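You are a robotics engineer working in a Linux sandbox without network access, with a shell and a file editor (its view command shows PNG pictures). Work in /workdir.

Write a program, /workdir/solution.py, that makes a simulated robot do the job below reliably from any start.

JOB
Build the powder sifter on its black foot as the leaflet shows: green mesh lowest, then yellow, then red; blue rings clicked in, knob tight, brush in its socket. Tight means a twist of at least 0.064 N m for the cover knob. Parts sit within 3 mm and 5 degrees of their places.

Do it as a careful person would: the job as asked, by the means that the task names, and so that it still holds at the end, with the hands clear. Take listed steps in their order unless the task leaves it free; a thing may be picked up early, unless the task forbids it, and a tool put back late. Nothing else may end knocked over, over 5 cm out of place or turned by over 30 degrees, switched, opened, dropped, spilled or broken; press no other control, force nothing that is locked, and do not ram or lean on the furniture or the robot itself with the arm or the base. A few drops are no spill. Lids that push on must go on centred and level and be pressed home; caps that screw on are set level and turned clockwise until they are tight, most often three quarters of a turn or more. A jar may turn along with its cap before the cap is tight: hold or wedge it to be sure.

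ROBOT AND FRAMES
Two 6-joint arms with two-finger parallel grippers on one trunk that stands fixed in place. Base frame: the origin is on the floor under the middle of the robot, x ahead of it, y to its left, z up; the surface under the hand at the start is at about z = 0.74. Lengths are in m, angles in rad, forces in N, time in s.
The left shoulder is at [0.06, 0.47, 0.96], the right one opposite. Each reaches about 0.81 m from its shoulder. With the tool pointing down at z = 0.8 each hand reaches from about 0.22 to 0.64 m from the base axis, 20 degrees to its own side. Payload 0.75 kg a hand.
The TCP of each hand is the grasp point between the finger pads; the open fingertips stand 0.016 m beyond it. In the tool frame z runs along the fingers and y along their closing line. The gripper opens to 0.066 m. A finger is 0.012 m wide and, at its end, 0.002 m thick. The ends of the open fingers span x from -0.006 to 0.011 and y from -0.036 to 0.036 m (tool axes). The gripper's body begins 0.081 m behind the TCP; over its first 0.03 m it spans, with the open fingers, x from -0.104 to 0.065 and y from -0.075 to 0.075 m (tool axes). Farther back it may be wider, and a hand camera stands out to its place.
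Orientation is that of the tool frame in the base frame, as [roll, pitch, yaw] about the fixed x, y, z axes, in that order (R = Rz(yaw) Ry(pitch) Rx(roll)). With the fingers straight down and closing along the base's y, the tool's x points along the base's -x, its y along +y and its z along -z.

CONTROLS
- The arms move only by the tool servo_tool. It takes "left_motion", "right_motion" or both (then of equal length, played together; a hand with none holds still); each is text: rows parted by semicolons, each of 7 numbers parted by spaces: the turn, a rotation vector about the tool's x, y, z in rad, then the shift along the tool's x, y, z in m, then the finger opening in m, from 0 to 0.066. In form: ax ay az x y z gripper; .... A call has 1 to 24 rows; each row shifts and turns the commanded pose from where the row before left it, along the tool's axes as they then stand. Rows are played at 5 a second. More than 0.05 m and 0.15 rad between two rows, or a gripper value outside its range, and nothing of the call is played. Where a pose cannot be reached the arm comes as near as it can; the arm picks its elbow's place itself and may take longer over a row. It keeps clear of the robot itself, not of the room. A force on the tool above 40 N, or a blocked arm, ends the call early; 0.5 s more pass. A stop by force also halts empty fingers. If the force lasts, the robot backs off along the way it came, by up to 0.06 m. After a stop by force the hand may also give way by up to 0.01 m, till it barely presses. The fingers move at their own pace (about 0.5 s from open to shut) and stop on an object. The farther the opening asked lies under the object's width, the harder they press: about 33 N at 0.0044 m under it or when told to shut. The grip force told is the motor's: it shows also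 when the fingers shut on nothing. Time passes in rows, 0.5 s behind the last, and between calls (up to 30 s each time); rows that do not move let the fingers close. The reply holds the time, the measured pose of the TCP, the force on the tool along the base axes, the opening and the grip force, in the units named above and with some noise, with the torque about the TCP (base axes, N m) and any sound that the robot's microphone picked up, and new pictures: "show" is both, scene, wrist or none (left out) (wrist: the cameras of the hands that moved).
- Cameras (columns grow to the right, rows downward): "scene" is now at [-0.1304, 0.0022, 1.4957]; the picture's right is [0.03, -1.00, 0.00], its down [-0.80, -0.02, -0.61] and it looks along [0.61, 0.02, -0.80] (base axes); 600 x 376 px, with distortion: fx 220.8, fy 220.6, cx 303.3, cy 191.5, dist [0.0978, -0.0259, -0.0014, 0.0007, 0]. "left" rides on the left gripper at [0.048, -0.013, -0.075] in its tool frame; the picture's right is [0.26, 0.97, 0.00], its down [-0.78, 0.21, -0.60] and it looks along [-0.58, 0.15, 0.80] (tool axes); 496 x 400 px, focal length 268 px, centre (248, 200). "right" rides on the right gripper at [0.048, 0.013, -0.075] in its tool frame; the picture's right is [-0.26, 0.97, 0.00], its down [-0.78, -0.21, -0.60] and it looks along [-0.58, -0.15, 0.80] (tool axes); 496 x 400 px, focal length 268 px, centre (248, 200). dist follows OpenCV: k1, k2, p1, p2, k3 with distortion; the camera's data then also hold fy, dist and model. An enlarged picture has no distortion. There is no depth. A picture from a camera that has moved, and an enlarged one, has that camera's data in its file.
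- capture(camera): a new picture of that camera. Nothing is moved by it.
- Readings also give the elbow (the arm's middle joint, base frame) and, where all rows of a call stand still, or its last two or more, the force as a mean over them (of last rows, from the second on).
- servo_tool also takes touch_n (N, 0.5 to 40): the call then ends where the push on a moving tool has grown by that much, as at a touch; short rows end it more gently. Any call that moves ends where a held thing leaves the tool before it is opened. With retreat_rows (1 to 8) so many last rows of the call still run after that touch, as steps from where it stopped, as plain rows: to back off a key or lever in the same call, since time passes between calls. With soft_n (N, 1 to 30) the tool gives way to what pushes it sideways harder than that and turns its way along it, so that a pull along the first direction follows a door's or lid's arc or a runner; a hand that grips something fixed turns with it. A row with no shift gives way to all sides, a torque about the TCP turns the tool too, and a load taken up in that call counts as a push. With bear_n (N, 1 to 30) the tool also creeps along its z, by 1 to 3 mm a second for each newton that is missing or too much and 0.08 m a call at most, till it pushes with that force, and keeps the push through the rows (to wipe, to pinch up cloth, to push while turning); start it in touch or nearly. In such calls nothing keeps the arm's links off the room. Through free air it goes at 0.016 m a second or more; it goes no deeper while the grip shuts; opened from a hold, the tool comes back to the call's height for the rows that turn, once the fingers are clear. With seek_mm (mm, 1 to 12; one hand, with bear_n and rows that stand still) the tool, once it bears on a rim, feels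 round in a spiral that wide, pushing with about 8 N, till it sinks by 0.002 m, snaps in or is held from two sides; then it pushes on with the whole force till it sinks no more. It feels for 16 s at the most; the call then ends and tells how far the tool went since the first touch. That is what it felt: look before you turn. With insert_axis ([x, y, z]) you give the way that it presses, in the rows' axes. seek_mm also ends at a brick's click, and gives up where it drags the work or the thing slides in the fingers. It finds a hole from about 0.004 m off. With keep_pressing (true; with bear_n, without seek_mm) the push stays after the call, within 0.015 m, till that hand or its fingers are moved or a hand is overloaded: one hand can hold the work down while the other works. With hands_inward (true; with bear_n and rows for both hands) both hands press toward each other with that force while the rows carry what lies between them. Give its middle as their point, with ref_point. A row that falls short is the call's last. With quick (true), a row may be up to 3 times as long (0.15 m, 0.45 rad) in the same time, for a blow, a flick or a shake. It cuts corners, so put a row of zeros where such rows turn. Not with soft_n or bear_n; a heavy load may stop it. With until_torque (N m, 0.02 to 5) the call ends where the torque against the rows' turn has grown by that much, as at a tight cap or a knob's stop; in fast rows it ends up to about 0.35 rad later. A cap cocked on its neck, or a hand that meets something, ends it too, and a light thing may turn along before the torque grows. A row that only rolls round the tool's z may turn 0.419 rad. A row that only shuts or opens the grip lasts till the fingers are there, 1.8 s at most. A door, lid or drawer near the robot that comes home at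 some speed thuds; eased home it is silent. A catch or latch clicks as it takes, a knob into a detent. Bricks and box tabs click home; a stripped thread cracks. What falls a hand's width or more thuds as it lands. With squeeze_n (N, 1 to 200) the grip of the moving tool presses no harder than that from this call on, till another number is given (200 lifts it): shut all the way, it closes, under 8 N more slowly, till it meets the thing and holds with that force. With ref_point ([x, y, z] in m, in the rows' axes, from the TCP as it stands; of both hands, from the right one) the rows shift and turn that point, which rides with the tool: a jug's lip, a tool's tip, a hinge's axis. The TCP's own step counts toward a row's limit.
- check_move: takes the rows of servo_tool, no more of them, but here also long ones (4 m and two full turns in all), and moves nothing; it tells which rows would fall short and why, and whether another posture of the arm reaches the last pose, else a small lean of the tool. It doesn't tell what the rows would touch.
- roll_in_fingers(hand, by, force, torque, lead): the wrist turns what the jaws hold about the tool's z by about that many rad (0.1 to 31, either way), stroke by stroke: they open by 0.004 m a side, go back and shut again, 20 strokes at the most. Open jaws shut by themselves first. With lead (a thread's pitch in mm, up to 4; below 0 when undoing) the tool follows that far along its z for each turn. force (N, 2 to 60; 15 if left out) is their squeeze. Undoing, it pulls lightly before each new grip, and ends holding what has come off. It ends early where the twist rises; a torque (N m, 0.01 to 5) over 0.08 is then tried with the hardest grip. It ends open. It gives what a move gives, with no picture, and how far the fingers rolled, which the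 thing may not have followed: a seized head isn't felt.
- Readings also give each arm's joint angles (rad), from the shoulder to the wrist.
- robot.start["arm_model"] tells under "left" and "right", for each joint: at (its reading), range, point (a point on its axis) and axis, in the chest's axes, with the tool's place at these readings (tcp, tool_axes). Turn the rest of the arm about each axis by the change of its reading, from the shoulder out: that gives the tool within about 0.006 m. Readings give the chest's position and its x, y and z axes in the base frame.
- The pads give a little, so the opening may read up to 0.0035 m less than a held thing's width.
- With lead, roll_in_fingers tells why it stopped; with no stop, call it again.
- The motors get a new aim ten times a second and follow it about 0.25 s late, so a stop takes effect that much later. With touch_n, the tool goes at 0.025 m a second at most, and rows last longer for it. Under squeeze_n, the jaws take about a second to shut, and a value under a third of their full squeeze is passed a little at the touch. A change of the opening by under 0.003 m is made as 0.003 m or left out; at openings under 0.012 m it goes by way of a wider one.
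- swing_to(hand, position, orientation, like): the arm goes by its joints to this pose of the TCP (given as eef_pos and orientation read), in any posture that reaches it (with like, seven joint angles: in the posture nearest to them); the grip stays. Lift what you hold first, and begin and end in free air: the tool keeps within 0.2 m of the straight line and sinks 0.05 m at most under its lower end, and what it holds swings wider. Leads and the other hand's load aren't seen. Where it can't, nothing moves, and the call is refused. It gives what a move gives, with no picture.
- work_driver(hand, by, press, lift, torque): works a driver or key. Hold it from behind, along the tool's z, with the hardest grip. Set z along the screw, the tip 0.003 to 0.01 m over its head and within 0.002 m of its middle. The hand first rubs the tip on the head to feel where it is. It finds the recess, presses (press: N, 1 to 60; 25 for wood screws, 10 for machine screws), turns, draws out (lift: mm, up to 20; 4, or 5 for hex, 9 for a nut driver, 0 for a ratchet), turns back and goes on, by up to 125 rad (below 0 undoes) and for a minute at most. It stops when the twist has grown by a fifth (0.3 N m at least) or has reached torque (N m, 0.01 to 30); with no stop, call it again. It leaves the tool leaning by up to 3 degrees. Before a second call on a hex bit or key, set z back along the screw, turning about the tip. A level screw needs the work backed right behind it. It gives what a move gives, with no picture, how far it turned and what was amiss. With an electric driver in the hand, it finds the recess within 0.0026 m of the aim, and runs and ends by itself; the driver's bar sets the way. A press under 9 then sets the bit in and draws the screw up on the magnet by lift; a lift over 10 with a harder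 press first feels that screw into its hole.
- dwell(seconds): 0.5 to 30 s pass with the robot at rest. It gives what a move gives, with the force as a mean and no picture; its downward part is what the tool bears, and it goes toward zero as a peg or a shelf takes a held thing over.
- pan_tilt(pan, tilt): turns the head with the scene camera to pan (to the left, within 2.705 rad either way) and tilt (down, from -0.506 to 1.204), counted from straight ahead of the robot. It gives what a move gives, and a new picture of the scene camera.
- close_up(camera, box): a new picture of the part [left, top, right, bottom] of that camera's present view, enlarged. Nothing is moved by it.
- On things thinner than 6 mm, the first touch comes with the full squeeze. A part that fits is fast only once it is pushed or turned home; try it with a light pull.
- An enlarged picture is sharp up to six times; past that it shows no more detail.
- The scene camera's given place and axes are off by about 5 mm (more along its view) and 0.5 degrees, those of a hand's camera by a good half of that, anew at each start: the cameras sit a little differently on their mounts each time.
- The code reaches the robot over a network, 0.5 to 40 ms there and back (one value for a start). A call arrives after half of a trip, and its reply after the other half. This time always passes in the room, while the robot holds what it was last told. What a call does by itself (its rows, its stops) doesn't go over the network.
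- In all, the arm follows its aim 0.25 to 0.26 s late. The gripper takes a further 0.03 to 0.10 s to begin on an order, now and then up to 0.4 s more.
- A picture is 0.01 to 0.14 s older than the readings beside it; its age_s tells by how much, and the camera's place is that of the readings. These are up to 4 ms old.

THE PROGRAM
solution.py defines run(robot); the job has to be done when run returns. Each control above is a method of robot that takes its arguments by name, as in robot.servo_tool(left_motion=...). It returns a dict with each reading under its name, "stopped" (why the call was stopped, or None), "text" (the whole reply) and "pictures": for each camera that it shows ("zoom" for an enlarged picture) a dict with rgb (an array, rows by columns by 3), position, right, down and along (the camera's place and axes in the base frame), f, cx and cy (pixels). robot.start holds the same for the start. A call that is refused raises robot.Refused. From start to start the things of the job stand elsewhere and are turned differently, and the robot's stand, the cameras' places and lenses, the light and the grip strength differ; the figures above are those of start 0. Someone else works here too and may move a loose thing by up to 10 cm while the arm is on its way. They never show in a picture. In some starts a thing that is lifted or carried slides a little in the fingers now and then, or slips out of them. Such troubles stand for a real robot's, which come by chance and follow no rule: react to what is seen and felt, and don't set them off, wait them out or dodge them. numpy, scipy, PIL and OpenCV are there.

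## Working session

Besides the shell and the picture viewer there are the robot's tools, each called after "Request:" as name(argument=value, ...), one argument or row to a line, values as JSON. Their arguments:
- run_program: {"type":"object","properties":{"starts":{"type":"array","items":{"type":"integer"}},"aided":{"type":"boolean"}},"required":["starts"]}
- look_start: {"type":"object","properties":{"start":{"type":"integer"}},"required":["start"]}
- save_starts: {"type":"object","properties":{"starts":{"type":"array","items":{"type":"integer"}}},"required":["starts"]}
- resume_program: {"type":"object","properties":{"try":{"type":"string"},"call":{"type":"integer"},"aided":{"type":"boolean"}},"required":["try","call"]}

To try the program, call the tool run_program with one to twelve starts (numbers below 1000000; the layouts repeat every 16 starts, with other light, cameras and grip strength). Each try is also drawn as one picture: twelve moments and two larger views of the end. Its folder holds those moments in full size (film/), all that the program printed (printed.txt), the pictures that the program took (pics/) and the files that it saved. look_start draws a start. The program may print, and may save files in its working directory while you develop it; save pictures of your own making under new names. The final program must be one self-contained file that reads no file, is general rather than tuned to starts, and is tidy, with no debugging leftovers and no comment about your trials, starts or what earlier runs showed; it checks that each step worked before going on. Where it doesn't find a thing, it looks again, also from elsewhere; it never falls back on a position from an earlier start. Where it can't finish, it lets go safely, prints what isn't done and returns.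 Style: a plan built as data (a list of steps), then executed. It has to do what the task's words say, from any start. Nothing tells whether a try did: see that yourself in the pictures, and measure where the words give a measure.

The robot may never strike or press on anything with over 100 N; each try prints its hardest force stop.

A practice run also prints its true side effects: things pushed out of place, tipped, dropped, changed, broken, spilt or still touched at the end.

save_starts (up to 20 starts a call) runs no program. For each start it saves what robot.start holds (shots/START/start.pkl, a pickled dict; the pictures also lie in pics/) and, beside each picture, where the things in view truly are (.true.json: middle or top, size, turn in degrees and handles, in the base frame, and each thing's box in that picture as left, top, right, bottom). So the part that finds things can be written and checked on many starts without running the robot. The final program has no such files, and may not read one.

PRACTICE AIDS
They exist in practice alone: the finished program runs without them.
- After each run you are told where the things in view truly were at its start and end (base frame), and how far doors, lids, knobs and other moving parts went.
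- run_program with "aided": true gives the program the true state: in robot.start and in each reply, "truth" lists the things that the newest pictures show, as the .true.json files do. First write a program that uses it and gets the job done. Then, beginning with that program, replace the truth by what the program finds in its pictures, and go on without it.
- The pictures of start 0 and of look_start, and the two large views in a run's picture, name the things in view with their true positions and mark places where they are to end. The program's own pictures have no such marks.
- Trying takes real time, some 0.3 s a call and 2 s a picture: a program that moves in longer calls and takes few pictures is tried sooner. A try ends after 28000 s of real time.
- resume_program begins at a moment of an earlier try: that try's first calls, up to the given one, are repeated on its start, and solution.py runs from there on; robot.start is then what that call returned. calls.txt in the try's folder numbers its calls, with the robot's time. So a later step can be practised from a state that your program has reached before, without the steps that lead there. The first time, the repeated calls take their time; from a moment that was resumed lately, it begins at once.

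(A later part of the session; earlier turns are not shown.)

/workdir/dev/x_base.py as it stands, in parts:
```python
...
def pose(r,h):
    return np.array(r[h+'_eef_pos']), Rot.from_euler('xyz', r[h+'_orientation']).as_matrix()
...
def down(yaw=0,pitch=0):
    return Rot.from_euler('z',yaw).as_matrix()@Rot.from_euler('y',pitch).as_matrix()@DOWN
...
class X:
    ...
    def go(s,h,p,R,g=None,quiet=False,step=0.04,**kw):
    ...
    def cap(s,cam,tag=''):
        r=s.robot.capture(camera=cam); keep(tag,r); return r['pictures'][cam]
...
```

```bash
cd /workdir; cat runs/006_start0/printed.txt | head -32
```

```text
left t 2.1 err [-2.3 -0.6 -2.5] [-0.1486  0.401   0.0239] None [8.1, -3.9, 1.8] [0.394, -0.127, 0.0, 1.927, 0.005, 1.349, 0.391] 0.0659
      ([], ["left joints allow a turn about the tool's z of"])
right t 3.5 err [ 0.5461  0.8011 -2.8   ] [-0.2536  0.5143 -0.138 ] None [8.2, 4.5, -2.1] [0.501, 0.122, 0.0, 1.986, 0.0, 1.045, 0.003] 0.0659
      ([], ["right joints allow a turn about the tool's z of"])
right t 5.2 err [ 0.9461  0.5011 -0.4   ] [-0.3641  0.061   0.1923] None [6.6, 3.5, -2.3] [0.503, -0.157, 0.0, 2.517, -0.051, 0.086, 0.047] 0.0659
      ([], ["right joints allow a turn about the tool's z of"])
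right t 6.7 err [-3.3704 -2.484   0.1   ] [-0.0228 -0.0125  0.0121] None [-6.6, -4.7, 0.7] [0.499, 0.377, 0.0, 1.772, 0.003, 0.293, -0.007] 0.0659
      ([], ["right joints allow a turn about the tool's z of"])
right t 8.0 err [-2.2561 -2.8094 -1.4   ] [-0.1714  0.1674  0.0899] None [-11.6, -7.4, 0.0] [0.497, 0.806, 0.0, 1.009, 0.003, 0.632, -0.007] 0.0659
      ([], ["right joints allow a turn about the tool's z of"])
right t 10.3 err [ 1.6461  1.5011 -2.1   ] [-0.0322  0.113   0.1131] None [5.8, 2.8, -2.7] [0.503, -0.15, 0.0, 2.519, -0.012, 0.077, 0.012] 0.0659
      ([], ["right joints allow a turn about the tool's z of"])
right t 11.2 err [-0.3539  2.6011 -2.2   ] [-0.307  -0.05   -1.5269] None [4.7, 3.8, -4.3] [0.501, -0.154, 0.0, 2.522, 0.129, 0.077, -0.15] 0.0659
      ([], ["right joints allow a turn about the tool's z of"])
right t 13.6 err [ 2.8439 -8.6094 -1.3   ] [-0.1897  0.3538 -1.4981] None [-13.3, -7.2, 0.2] [0.478, 0.815, 0.0, 0.99, 0.047, 0.646, -0.073] 0.0659
      ([], ["right joints allow a turn about the tool's z of"])
right t 15.9 err [ 2.7461  1.8011 -0.3   ] [-0.1096  0.1349 -2.0505] None [6.8, 3.8, -0.8] [0.492, -0.152, 0.0, 2.51, 0.169, 0.091, -0.188] 0.0659
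      ([], ["right joints allow a turn about the tool's z of"])
{'stopped': None, 'text': 'every row is in reach', 'every row is in reach': '', 'pictures': {}}
{'stopped': None, 'text': 'right hand would fall short: row 2 (row 2: the arm is stretched; short by 0.309 m and 0.0 rad; no clear posture reaches the last pose from here)', 'right hand would fall short': 'row 2 (row 2: the arm is stretched; short by 0.309 m and 0.0 rad; no clear posture reaches the last pose from here)', 'pictures': {}}
right t 17.8 err [-5.  -0.3  1.1] [ 0.3128 -0.5204 -1.6941] None [-7.8, -1.4, -0.4] [0.26, 0.093, 0.0, 2.012, 0.003, 1.028, 0.288] 0.0
      ([], ["right joints allow a turn about the tool's z of"])
right t 18.9 err [0.4 0.8 5.4] [ 0.3609 -1.0374 -1.864 ] None [2.0, 0.2, 2.6] [0.26, 0.335, 0.0, 2.103, 0.002, 0.688, 0.291] 0.0
      ([], ["right joints allow a turn about the tool's z of"])
right t 21.3 err [ 0.4  1.3 17.7] [ 0.2512 -0.692  -1.9804] stopped in row 9 (right hand): the force on the tool changed by as much as was asked; the commanded pose now lies on the row's line, as far along as the tool got [-1.6, 0.0, 0.6] [0.26, 0.412, 0.0, 2.105, 0.002, 0.611, 0.293] 0.0
      (["stopped in row 9 (right hand): the force on the tool changed by as much as was asked; the commanded pose now lies on the row's line, as far along as the tool got"], ["right joints allow a turn about the tool's z of", 'stopped in row 9 (right hand)'])
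[ 0.4004 -0.3787  0.7677]
[0.4001, -0.3789, 0.7678] [0.1, 0.3, -1.2] ([], [])
right t 23.5 err [-2.9 -0.7  1.9] [ 0.0914  0.2291 -0.0914] None [-7.4, -2.2, 2.6] [0.262, 0.414, 0.0, 2.105, 0.005, 0.628, 0.257] 0.0
      ([], ["right joints allow a turn about the tool's z of"])
[0.3975, -0.3794, 0.7676]
right t 24.3 err [-2.8 -0.8  3.8] [ 0.0915  0.3437 -0.0915] None [-9.0, -3.1, 10.3] [0.26, 0.414, 0.0, 2.103, 0.005, 0.628, 0.257] 0.0
```

```bash
cd /workdir; cat runs/006_start0/printed.txt | tail -n +33 | grep -v "joints allow" | head -16 | cut -c1-220
```

```text
[0.3976, -0.3795, 0.7675]
right t 25.0 err [-2.7 -0.8  5.7] [ 0.0915  0.3437 -0.0915] None [-10.6, -3.5, 13.3] [0.26, 0.415, 0.0, 2.103, 0.005, 0.63, 0.257] 0.0
[0.3977, -0.3795, 0.7674]
right t 25.7 err [-2.5 -0.8  7.6] [ 0.0915  0.3437 -0.0915] None [-12.0, -3.8, 20.6] [0.26, 0.415, 0.0, 2.101, 0.005, 0.63, 0.257] 0.0
[0.3979, -0.3795, 0.7673]
right t 26.4 err [-2.4 -0.8  9.5] [ 0.0915  0.3437 -0.0915] None [-14.0, -4.4, 26.1] [0.26, 0.415, 0.0, 2.101, 0.005, 0.63, 0.257] 0.0
[0.398, -0.3795, 0.7672]
right t 27.1 err [-2.2 -0.8 11.4] [ 0.0915  0.3437 -0.0915] None [-16.2, -4.0, 30.2] [0.26, 0.417, 0.0, 2.101, 0.005, 0.628, 0.257] 0.0
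[0.3982, -0.3795, 0.7671]
right t 28.1 err [-0.8  0.7 14.2] [ 0.0912 -0.1719 -0.0338] stopped in row 1 (right hand): the force on the tool passed its limit at 40 N (the readings are from after the stop); the commanded pose is now the measured one
[0.3996, -0.378, 0.7679]
right t 28.8 err [-0.3  0.9 16.2] [ 0.1487 -0.401   0.0345] None [1.4, -0.8, 3.1] [0.265, 0.415, 0.0, 2.101, 0.0, 0.62, 0.264] 0.0
[0.4001, -0.3778, 0.7679]
right t 30.1 err [-5.2 -0.2  4.7] [-0.2067  1.0885  0.0932] None [-0.4, 0.0, -4.9] [0.262, 0.101, 0.0, 1.984, 0.002, 1.073, 0.258] 0.0
right t 31.2 err [ 1.7  0.4 17.9] [ 0.2059 -0.401   0.0241] None [1.6, 0.3, 2.8] [0.258, 0.309, 0.0, 2.086, 0.002, 0.74, 0.255] 0.0
right t 31.9 err [ 1.7  0.6 17. ] [ 0.2059 -0.5156  0.0243] None [1.8, 0.7, 4.0] [0.258, 0.349, 0.0, 2.094, 0.002, 0.689, 0.255] 0.0
```

```bash
cd /workdir; python3 - <<'EOF'
import pkgutil
print([m.name for m in pkgutil.iter_modules() if 'site-packages' in str(getattr(m.module_finder,'path','')) or 'dist-packages' in str(getattr(m.module_finder,'path',''))])
EOF
which gcc g++ cc; cat > dev/x1.py <<'EOF'
def run(robot):
    x=X(robot); T0=time.time(); print(T0)
    def sw(h,p,R,**k):
        t=time.time()
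        try:
            r=robot.swing_to(hand=h,position=[float(v) for v in p],orientation=Rot.from_matrix(R).as_euler('xyz').tolist(),**k)
        except robot.Refused as e:
            print('refused',e); return
        q,Q=pose(r,h); x.cmd[h]=(np.array(p),R)
        print('%.1f'%(time.time()-t),h,'t',r['t'],'err',(q-p)*1000,np.degrees(Rot.from_matrix(Q@R.T).as_rotvec()),r['stopped'],r[h+'_joint angles'],r['text'].split('\n')[-1])
    S=np.array([.06,-.47]); az=0.5; d=np.array([np.cos(az),np.sin(az)])
    sw('left',[0.35,0.35,1.0],down())
    sw('right',[*(S+.35*d),0.9],down(az,0))
    sw('right',[*(S+.35*d),0.9],down(az+0.3,-0.7))
    sw('right',[*(S+.66*d),0.9],down(az,-0.7))
    sw('right',[*(S+.66*d),0.89],down(az,-0.7))
    sw('right',[*(S+.662*d),0.89],down(az,-0.7))
    sw('right',[*(S+.662*d),0.89],down(az,-0.7))
    sw('right',[0.40,-0.38,0.79],down(0,0))
    t=time.time(); x.go('right',[0.40,-0.38,0.9],down(0,0)); print('servo',time.time()-t)
    t=time.time(); robot.dwell(seconds=10); print('dwell',time.time()-t)
    t=time.time(); c=x.cap('right'); print('cap',time.time()-t)
    t=time.time(); robot.close_up(camera='right',box=[100,100,224,200]); print('zoom',time.time()-t)
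    t=time.time(); c=x.cap('scene'); print('cap',time.time()-t)
    t=time.time(); robot.close_up(camera='scene',box=[100,100,224,200]); print('zoom',time.time()-t)
    t=time.time(); r=robot.close_up(camera='scene',box=[200,100,300,200]); print('zoom',time.time()-t,r['pictures']['zoom']['rgb'].shape,r['pictures']['zoom']['f'])
    t=time.time(); r=robot.close_up(camera='right',box=[200,100,240,140]); print('zoom',time.time()-t,r['pictures']['zoom']['rgb'].shape,r['pictures']['zoom']['f'])
    print(time.time())
EOF
cat dev/x_base.py dev/x1.py > solution.py; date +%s
```

```text
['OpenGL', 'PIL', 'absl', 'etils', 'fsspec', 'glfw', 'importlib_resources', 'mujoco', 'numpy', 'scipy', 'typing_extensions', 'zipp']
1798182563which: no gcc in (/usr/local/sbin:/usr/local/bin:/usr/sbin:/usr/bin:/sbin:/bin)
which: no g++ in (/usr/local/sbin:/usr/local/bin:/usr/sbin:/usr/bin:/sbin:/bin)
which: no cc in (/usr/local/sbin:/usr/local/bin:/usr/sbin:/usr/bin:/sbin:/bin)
```

Request:
run_program(
  starts=[0,8,5,10],
)

```text
start 0: the program ran to its end; ended at 23 s after 16 calls; force stops 0; side effects: none; picture: runs/007_start0/film.png
truly, at the start (base frame, m): sifter pan middle [0.55, 0.025, 0.77], turned -90.0 degrees; sifter frame middle [0.33, 0.025, 0.77], turned -90.0 degrees; green fine mesh middle [0.292, -0.212, 0.763], turned 30.0 degrees; lump sweeper middle [0.293, -0.086, 0.759], turned 28.0 degrees; sifter frame middle [0.33, 0.153, 0.77], turned -90.0 degrees; yellow medium mesh middle [0.373, -0.529, 0.763], turned -6.0 degrees; lump sweeper middle [0.451, 0.353, 0.753], turned 150.0 degrees; sifter frame middle [0.33, 0.281, 0.77], turned -90.0 degrees; red coarse mesh middle [0.307, -0.358, 0.763], turned 102.0 degrees; lump sweeper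 middle [0.44, -0.273, 0.759], turned 133.0 degrees; sifter cover middle [0.55, 0.153, 0.769], turned -90.0 degrees; sieve brush middle [0.55, 0.281, 0.811], turned -90.0 degrees; blue clamp ring middle [0.55, -0.245, 0.762], turned -90.0 degrees; blue clamp ring middle [0.55, -0.373, 0.762], turned -90.0 degrees; blue clamp ring middle [0.586, -0.519, 0.762], turned -49.0 degrees; cover knob middle [0.468, -0.418, 0.761], turned -178.0 degrees
truly, at the end (base frame, m): sifter pan middle [0.55, 0.025, 0.77], turned -90.0 degrees; sifter frame middle [0.33, 0.025, 0.77], turned -90.0 degrees; green fine mesh middle [0.292, -0.212, 0.763], turned 30.0 degrees; lump sweeper middle [0.293, -0.086, 0.759], turned 28.0 degrees; sifter frame middle [0.33, 0.153, 0.77], turned -90.0 degrees; yellow medium mesh middle [0.373, -0.529, 0.763], turned -6.0 degrees; lump sweeper middle [0.451, 0.353, 0.753], turned 150.0 degrees; sifter frame middle [0.33, 0.281, 0.77], turned -90.0 degrees; red coarse mesh middle [0.307, -0.358, 0.763], turned 102.0 degrees; lump sweeper middle [0.44, -0.273, 0.759], turned 133.0 degrees; sifter cover middle [0.55, 0.153, 0.769], turned -90.0 degrees; sieve brush middle [0.55, 0.281, 0.811], turned -90.0 degrees; blue clamp ring middle [0.55, -0.245, 0.762], turned -90.0 degrees; blue clamp ring middle [0.55, -0.373, 0.762], turned -90.0 degrees; blue clamp ring middle [0.586, -0.519, 0.762], turned -49.0 degrees; cover knob middle [0.468, -0.418, 0.761], turned -178.0 degrees
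1798182593.837142
1.5 left t 1.6 err [ 0.  -0.7 -6.5] [0.3768 1.2035 0.0873] None [0.394, -0.106, 0.0, 1.918, 0.002, 1.353, 0.394] head pan, tilt: [0.03, 0.92]
1.0 right t 2.8 err [-1.1539 -0.0989 -7.6   ] [-0.6771  1.1971 -0.2522] None [0.501, 0.131, 0.0, 1.993, 0.0, 1.042, 0.005] head pan, tilt: [0.03, 0.92]
1.7 right t 4.8 err [-2.0539  1.1011 -6.3   ] [-0.0327  1.1152  0.3914] None [0.337, -0.115, 0.0, 2.492, 1.15, 0.33, -1.497] head pan, tilt: [0.03, 0.92]
1.9 right t 7.0 err [ -3.6045  -3.4209 -11.3   ] [-0.7114  1.2435  0.127 ] None [0.497, 0.74, 0.0, 1.159, 0.007, 0.567, -0.01] head pan, tilt: [0.03, 0.92]
1.4 right t 7.8 err [-2.1045 -2.8209 -7.9   ] [-0.64    1.0213  0.0905] None [0.497, 0.754, 0.0, 1.157, 0.003, 0.552, -0.009] head pan, tilt: [0.03, 0.92]
0.7 right t 8.5 err [ -3.7597  -3.5797 -11.8   ] [-0.7778  1.2725  0.0907] None [0.497, 0.761, 0.0, 1.155, 0.003, 0.552, -0.009] head pan, tilt: [0.03, 0.92]
0.7 right t 9.2 err [ -3.6597  -3.4797 -11.7   ] [-0.7778  1.2725  0.0907] None [0.497, 0.763, 0.0, 1.155, 0.003, 0.552, -0.009] head pan, tilt: [0.03, 0.92]
1.7 right t 11.0 err [-2.7  0.2 -9. ] [-0.3213  1.0884  0.0943] None [0.262, 0.382, 0.0, 2.091, 0.002, 0.689, 0.258] head pan, tilt: [0.03, 0.92]
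right t 12.1 err [ -6.9  -0.6 -13. ] [-0.4356  2.0052  0.0416] None [1.0, -0.3, -5.3] [0.26, 0.136, 0.0, 2.007, 0.003, 1.035, 0.257] 0.0659
servo 1.0022437572479248
dwell 7.938229084014893
cap 1.324157953262329
zoom 0.5882017612457275
cap 0.741645097732544
zoom 0.6829497814178467
zoom 0.6844196319580078 (377, 600, 3) 843.8
zoom 0.5714240074157715 (400, 496, 3) 2681.4
1798182617.9607143

start 8: the program ran to its end; ended at 23 s after 16 calls; force stops 0; side effects: none; picture: runs/007_start8/film.png
truly, at the start (base frame, m): sifter pan middle [0.65, 0.125, 0.77], turned -90.0 degrees; sifter frame middle [0.407, 0.057, 0.77], turned -27.0 degrees; green fine mesh middle [0.403, -0.126, 0.763], turned 139.0 degrees; lump sweeper middle [0.53, 0.146, 0.759], turned -48.0 degrees; sifter frame middle [0.411, 0.213, 0.77], turned -173.0 degrees; yellow medium mesh middle [0.451, -0.403, 0.763], turned 0.0 degrees; lump sweeper middle [0.532, 0.306, 0.759], turned 26.0 degrees; sifter frame middle [0.515, 0.451, 0.768], turned 13.0 degrees; red coarse mesh middle [0.391, -0.268, 0.763], turned 168.0 degrees; lump sweeper middle [0.532, -0.182, 0.759], turned 38.0 degrees; sifter cover middle [0.65, 0.253, 0.769], turned -90.0 degrees; sieve brush middle [0.65, 0.381, 0.811], turned -90.0 degrees; blue clamp ring middle [0.65, -0.145, 0.762], turned -90.0 degrees; blue clamp ring middle [0.65, -0.273, 0.762], turned -90.0 degrees; blue clamp ring middle [0.669, -0.434, 0.762], turned -66.0 degrees; cover knob middle [0.564, -0.326, 0.761], turned 56.0 degrees
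truly, at the end (base frame, m): sifter pan middle [0.65, 0.125, 0.77], turned -90.0 degrees; sifter frame middle [0.407, 0.057, 0.77], turned -27.0 degrees; green fine mesh middle [0.403, -0.126, 0.763], turned 139.0 degrees; lump sweeper middle [0.53, 0.146, 0.759], turned -48.0 degrees; sifter frame middle [0.411, 0.213, 0.77], turned -173.0 degrees; yellow medium mesh middle [0.451, -0.403, 0.763], turned 0.0 degrees; lump sweeper middle [0.532, 0.306, 0.759], turned 26.0 degrees; sifter frame middle [0.515, 0.451, 0.768], turned 13.0 degrees; red coarse mesh middle [0.391, -0.268, 0.763], turned 168.0 degrees; lump sweeper middle [0.532, -0.182, 0.759], turned 38.0 degrees; sifter cover middle [0.65, 0.253, 0.769], turned -90.0 degrees; sieve brush middle [0.65, 0.381, 0.811], turned -90.0 degrees; blue clamp ring middle [0.65, -0.145, 0.762], turned -90.0 degrees; blue clamp ring middle [0.65, -0.273, 0.762], turned -90.0 degrees; blue clamp ring middle [0.669, -0.434, 0.762], turned -66.0 degrees; cover knob middle [0.564, -0.326, 0.761], turned 56.0 degrees
1798182592.9364579
1.4 left t 1.4 err [-0.6 -0.7 -6.4] [0.4913 1.3182 0.0856] None [0.394, -0.106, 0.0, 1.918, 0.0, 1.356, 0.394] head pan, tilt: [0.218, 0.871]
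1.2 right t 2.7 err [-2.7539  0.0011 -9.    ] [-0.7851  1.3992 -0.3668] None [0.504, 0.133, 0.0, 1.997, 0.0, 1.042, 0.01] head pan, tilt: [0.218, 0.871]
1.7 right t 4.7 err [-2.2539  0.6011 -6.8   ] [-0.414   1.3009  0.5658] None [0.335, -0.115, 0.0, 2.491, 1.129, 0.332, -1.482] head pan, tilt: [0.218, 0.871]
2.1 right t 7.0 err [ -3.0045  -3.7209 -11.    ] [-0.5709  1.1898  0.1492] None [0.496, 0.74, 0.0, 1.159, 0.007, 0.565, -0.01] head pan, tilt: [0.218, 0.871]
1.5 right t 7.8 err [-1.5045 -2.7209 -6.9   ] [-0.4443  0.8672  0.0556] None [0.496, 0.754, 0.0, 1.157, 0.007, 0.55, -0.01] head pan, tilt: [0.218, 0.871]
0.7 right t 8.5 err [ -3.4597  -3.9797 -11.8   ] [-0.6826  1.194   0.0124] None [0.496, 0.761, 0.0, 1.155, 0.005, 0.55, -0.009] head pan, tilt: [0.218, 0.871]
0.7 right t 9.3 err [ -3.3597  -3.8797 -11.7   ] [-0.6826  1.194   0.0124] None [0.496, 0.761, 0.0, 1.155, 0.005, 0.55, -0.009] head pan, tilt: [0.218, 0.871]
1.7 right t 11.1 err [-3.  -0.9 -9. ] [-0.3224  1.088   0.2089] None [0.258, 0.38, 0.0, 2.094, 0.0, 0.688, 0.253] head pan, tilt: [0.218, 0.871]
right t 12.2 err [ -5.4  -2.2 -13.6] [-0.6074  1.8906  0.044 ] None [0.7, -0.1, -5.8] [0.258, 0.14, 0.0, 2.004, -0.002, 1.033, 0.258] 0.0661
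servo 1.0504581928253174
dwell 7.711658000946045
cap 1.1332731246948242
zoom 0.43561291694641113
cap 0.719219446182251
zoom 0.6836185455322266
zoom 0.7438721656799316 (377, 600, 3) 858.0
zoom 0.5561344623565674 (400, 496, 3) 2681.4
1798182616.9130237

start 5: the program ran to its end; ended at 23 s after 16 calls; force stops 0; side effects: none; picture: runs/007_start5/film.png
truly, at the start (base frame, m): sifter pan middle [0.6, 0.025, 0.77], turned -90.0 degrees; sifter frame middle [0.38, 0.025, 0.77], turned -90.0 degrees; green fine mesh middle [0.38, -0.245, 0.763], turned -90.0 degrees; lump sweeper middle [0.488, 0.173, 0.759], turned -93.0 degrees; sifter frame middle [0.338, 0.19, 0.77], turned -38.0 degrees; yellow medium mesh middle [0.416, -0.542, 0.763], turned 176.0 degrees; lump sweeper middle [0.502, 0.339, 0.76], turned -128.0 degrees; sifter frame middle [0.339, 0.351, 0.766], turned -64.0 degrees; red coarse mesh middle [0.349, -0.388, 0.763], turned 9.0 degrees; lump sweeper middle [0.355, -0.136, 0.759], turned -72.0 degrees; sifter cover middle [0.609, 0.18, 0.769], turned 13.0 degrees; sieve brush middle [0.6, 0.281, 0.811], turned -90.0 degrees; blue clamp ring middle [0.6, -0.245, 0.762], turned -90.0 degrees; blue clamp ring middle [0.6, -0.373, 0.762], turned -90.0 degrees; blue clamp ring middle [0.663, -0.564, 0.757], turned 40.0 degrees; cover knob middle [0.464, -0.396, 0.761], turned -46.0 degrees
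truly, at the end (base frame, m): sifter pan middle [0.6, 0.025, 0.77], turned -90.0 degrees; sifter frame middle [0.38, 0.025, 0.77], turned -90.0 degrees; green fine mesh middle [0.38, -0.245, 0.763], turned -90.0 degrees; lump sweeper middle [0.488, 0.173, 0.759], turned -93.0 degrees; sifter frame middle [0.338, 0.19, 0.77], turned -38.0 degrees; yellow medium mesh middle [0.416, -0.542, 0.763], turned 176.0 degrees; lump sweeper middle [0.502, 0.339, 0.76], turned -128.0 degrees; sifter frame middle [0.339, 0.351, 0.766], turned -64.0 degrees; red coarse mesh middle [0.349, -0.388, 0.763], turned 9.0 degrees; lump sweeper middle [0.355, -0.136, 0.759], turned -72.0 degrees; sifter cover middle [0.609, 0.18, 0.769], turned 13.0 degrees; sieve brush middle [0.6, 0.281, 0.811], turned -90.0 degrees; blue clamp ring middle [0.6, -0.245, 0.762], turned -90.0 degrees; blue clamp ring middle [0.6, -0.373, 0.762], turned -90.0 degrees; blue clamp ring middle [0.663, -0.564, 0.757], turned 40.0 degrees; cover knob middle [0.464, -0.396, 0.761], turned -46.0 degrees
1798182592.9358823
1.5 left t 1.5 err [ 0.1 -0.3 -6.3] [ 0.3787  1.2029 -0.0952] None [0.391, -0.106, 0.0, 1.918, 0.003, 1.353, 0.389] head pan, tilt: [-0.052, 0.997]
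1.3 right t 2.9 err [-0.5539  0.2011 -1.8   ] [-0.3264  0.4095 -0.2521] None [0.503, 0.115, 0.0, 1.991, -0.002, 1.044, 0.007] head pan, tilt: [-0.052, 0.997]
1.7 right t 4.8 err [-1.9539  0.7011 -5.6   ] [-0.2401  1.0688  0.5309] None [0.332, -0.117, 0.0, 2.491, 1.136, 0.335, -1.491] head pan, tilt: [-0.052, 0.997]
2.1 right t 7.1 err [ -3.8045  -3.0209 -12.    ] [-0.5697  1.1904  0.0346] None [0.499, 0.742, 0.0, 1.159, 0.002, 0.565, -0.003] head pan, tilt: [-0.052, 0.997]
1.3 right t 7.8 err [-1.8045 -2.3209 -7.6   ] [-0.5555  0.8717 -0.1388] None [0.499, 0.754, 0.0, 1.157, 0.0, 0.548, -0.002] head pan, tilt: [-0.052, 0.997]
0.7 right t 8.5 err [ -3.7597  -3.2797 -10.6   ] [-0.6654  1.0729 -0.1386] None [0.499, 0.759, 0.0, 1.157, 0.0, 0.548, -0.002] head pan, tilt: [-0.052, 0.997]
0.6 right t 9.2 err [ -3.7597  -3.1797 -10.6   ] [-0.6654  1.0729 -0.1386] None [0.499, 0.759, 0.0, 1.157, 0.0, 0.548, -0.002] head pan, tilt: [-0.052, 0.997]
1.6 right t 11.0 err [-2.3 -0.5 -8.5] [-0.3774  1.0887 -0.0304] None [0.26, 0.382, 0.0, 2.089, -0.002, 0.691, 0.262] head pan, tilt: [-0.052, 0.997]
right t 12.1 err [ -5.3  -1.3 -12.2] [-0.6063  1.7763 -0.0245] None [-0.3, 0.3, -5.1] [0.262, 0.138, 0.0, 2.002, -0.003, 1.035, 0.262] 0.0661
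servo 0.8737905025482178
dwell 8.01235818862915
cap 1.0921921730041504
zoom 0.42006349563598633
cap 0.7345390319824219
zoom 0.7819318771362305
zoom 0.7414741516113281 (377, 600, 3) 1145.3
zoom 0.4877469539642334 (400, 496, 3) 2681.4
1798182616.8522973

start 10: the program ran to its end; ended at 23 s after 16 calls; force stops 0; side effects: none; picture: runs/007_start10/film.png
truly, at the start (base frame, m): sifter pan middle [0.504, 0.293, 0.77], turned 178.0 degrees; sifter frame middle [0.331, 0.054, 0.77], turned -2.0 degrees; green fine mesh middle [0.368, -0.085, 0.763], turned -70.0 degrees; lump sweeper middle [0.436, 0.154, 0.759], turned -104.0 degrees; sifter frame middle [0.363, 0.284, 0.77], turned 136.0 degrees; yellow medium mesh middle [0.379, -0.418, 0.761], turned 129.0 degrees; lump sweeper middle [0.521, 0.436, 0.759], turned 139.0 degrees; sifter frame middle [0.337, 0.487, 0.766], turned 69.0 degrees; red coarse mesh middle [0.346, -0.211, 0.763], turned 86.0 degrees; lump sweeper middle [0.481, -0.126, 0.759], turned -153.0 degrees; sifter cover middle [0.647, 0.337, 0.769], turned 12.0 degrees; sieve brush middle [0.6, 0.431, 0.811], turned -90.0 degrees; blue clamp ring middle [0.6, -0.095, 0.762], turned -90.0 degrees; blue clamp ring middle [0.6, -0.223, 0.762], turned -90.0 degrees; blue clamp ring middle [0.597, -0.389, 0.762], turned 79.0 degrees; cover knob middle [0.44, -0.239, 0.761], turned 52.0 degrees
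truly, at the end (base frame, m): sifter pan middle [0.504, 0.293, 0.77], turned 178.0 degrees; sifter frame middle [0.331, 0.054, 0.77], turned -2.0 degrees; green fine mesh middle [0.368, -0.085, 0.763], turned -70.0 degrees; lump sweeper middle [0.436, 0.154, 0.759], turned -104.0 degrees; sifter frame middle [0.363, 0.284, 0.77], turned 136.0 degrees; yellow medium mesh middle [0.379, -0.418, 0.761], turned 129.0 degrees; lump sweeper middle [0.521, 0.436, 0.759], turned 139.0 degrees; sifter frame middle [0.337, 0.487, 0.766], turned 69.0 degrees; red coarse mesh middle [0.346, -0.211, 0.763], turned 86.0 degrees; lump sweeper middle [0.481, -0.126, 0.759], turned -153.0 degrees; sifter cover middle [0.647, 0.337, 0.769], turned 12.0 degrees; sieve brush middle [0.6, 0.431, 0.811], turned -90.0 degrees; blue clamp ring middle [0.6, -0.095, 0.762], turned -90.0 degrees; blue clamp ring middle [0.6, -0.223, 0.762], turned -90.0 degrees; blue clamp ring middle [0.597, -0.389, 0.762], turned 79.0 degrees; cover knob middle [0.44, -0.239, 0.761], turned 52.0 degrees
1798182593.3897023
1.3 left t 1.2 err [ 0.6 -1.  -6. ] [ 0.4933  1.2028 -0.0964] None [0.394, -0.105, 0.0, 1.915, 0.0, 1.356, 0.393] head pan, tilt: [0.065, 0.792]
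1.7 right t 3.1 err [-1.9539 -0.2989 -8.7   ] [-0.8934  1.2097 -0.1352] None [0.504, 0.133, 0.0, 1.993, -0.003, 1.042, 0.007] head pan, tilt: [0.065, 0.792]
1.8 right t 5.1 err [-1.9539  0.7011 -6.1   ] [-0.5392  0.9261  0.5039] None [0.337, -0.117, 0.0, 2.492, 1.129, 0.326, -1.484] head pan, tilt: [0.065, 0.792]
2.8 right t 7.3 err [ -3.1045  -3.2209 -11.6   ] [-0.6364  1.0236 -0.3106] None [0.499, 0.742, 0.0, 1.159, -0.005, 0.562, 0.005] head pan, tilt: [0.065, 0.792]
0.6 right t 8.1 err [-0.8045 -2.2209 -5.8   ] [-0.4409  0.4774 -0.1551] None [0.499, 0.752, 0.0, 1.159, -0.007, 0.543, 0.005] head pan, tilt: [0.065, 0.792]
0.7 right t 8.8 err [ -3.2597  -3.4797 -11.    ] [-0.6601  0.8801 -0.269 ] None [0.499, 0.759, 0.0, 1.159, -0.007, 0.543, 0.007] head pan, tilt: [0.065, 0.792]
0.6 right t 9.6 err [ -3.1597  -3.3797 -11.    ] [-0.6601  0.8801 -0.269 ] None [0.499, 0.759, 0.0, 1.159, -0.007, 0.543, 0.007] head pan, tilt: [0.065, 0.792]
1.7 right t 11.3 err [-3.5  0.8 -9. ] [-0.4377  0.9728  0.3241] None [0.265, 0.38, 0.0, 2.094, -0.005, 0.688, 0.262] head pan, tilt: [0.065, 0.792]
right t 12.5 err [ -4.2  -1.1 -12.2] [-0.4908  1.8338 -0.0834] None [0.5, 0.7, -4.1] [0.258, 0.141, 0.0, 1.997, 0.0, 1.037, 0.258] 0.066
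servo 1.609018087387085
dwell 7.187144994735718
cap 1.0828521251678467
zoom 0.427051305770874
cap 0.8727657794952393
zoom 0.6841292381286621
zoom 0.6228077411651611 (377, 600, 3) 841.6
zoom 0.5199987888336182 (400, 496, 3) 2681.4
1798182617.5729322
```

```bash
cd /workdir; for d in runs/007* runs/008* runs/009* runs/010*; do echo $d; head -1 $d/printed.txt; tail -1 $d/printed.txt; done
```

```text
runs/007_start0
1798182593.837142
1798182617.9607143
runs/007_start10
1798182593.3897023
1798182617.5729322
runs/007_start5
1798182592.9358823
1798182616.8522973
runs/007_start8
1798182592.9364579
1798182616.9130237
runs/008*
runs/009*
runs/010*head: cannot open 'runs/008*/printed.txt' for reading: No such file or directory
tail: cannot open 'runs/008*/printed.txt' for reading: No such file or directory
head: cannot open 'runs/009*/printed.txt' for reading: No such file or directory
tail: cannot open 'runs/009*/printed.txt' for reading: No such file or directory
head: cannot open 'runs/010*/printed.txt' for reading: No such file or directory
tail: cannot open 'runs/010*/printed.txt' for reading: No such file or directory
```

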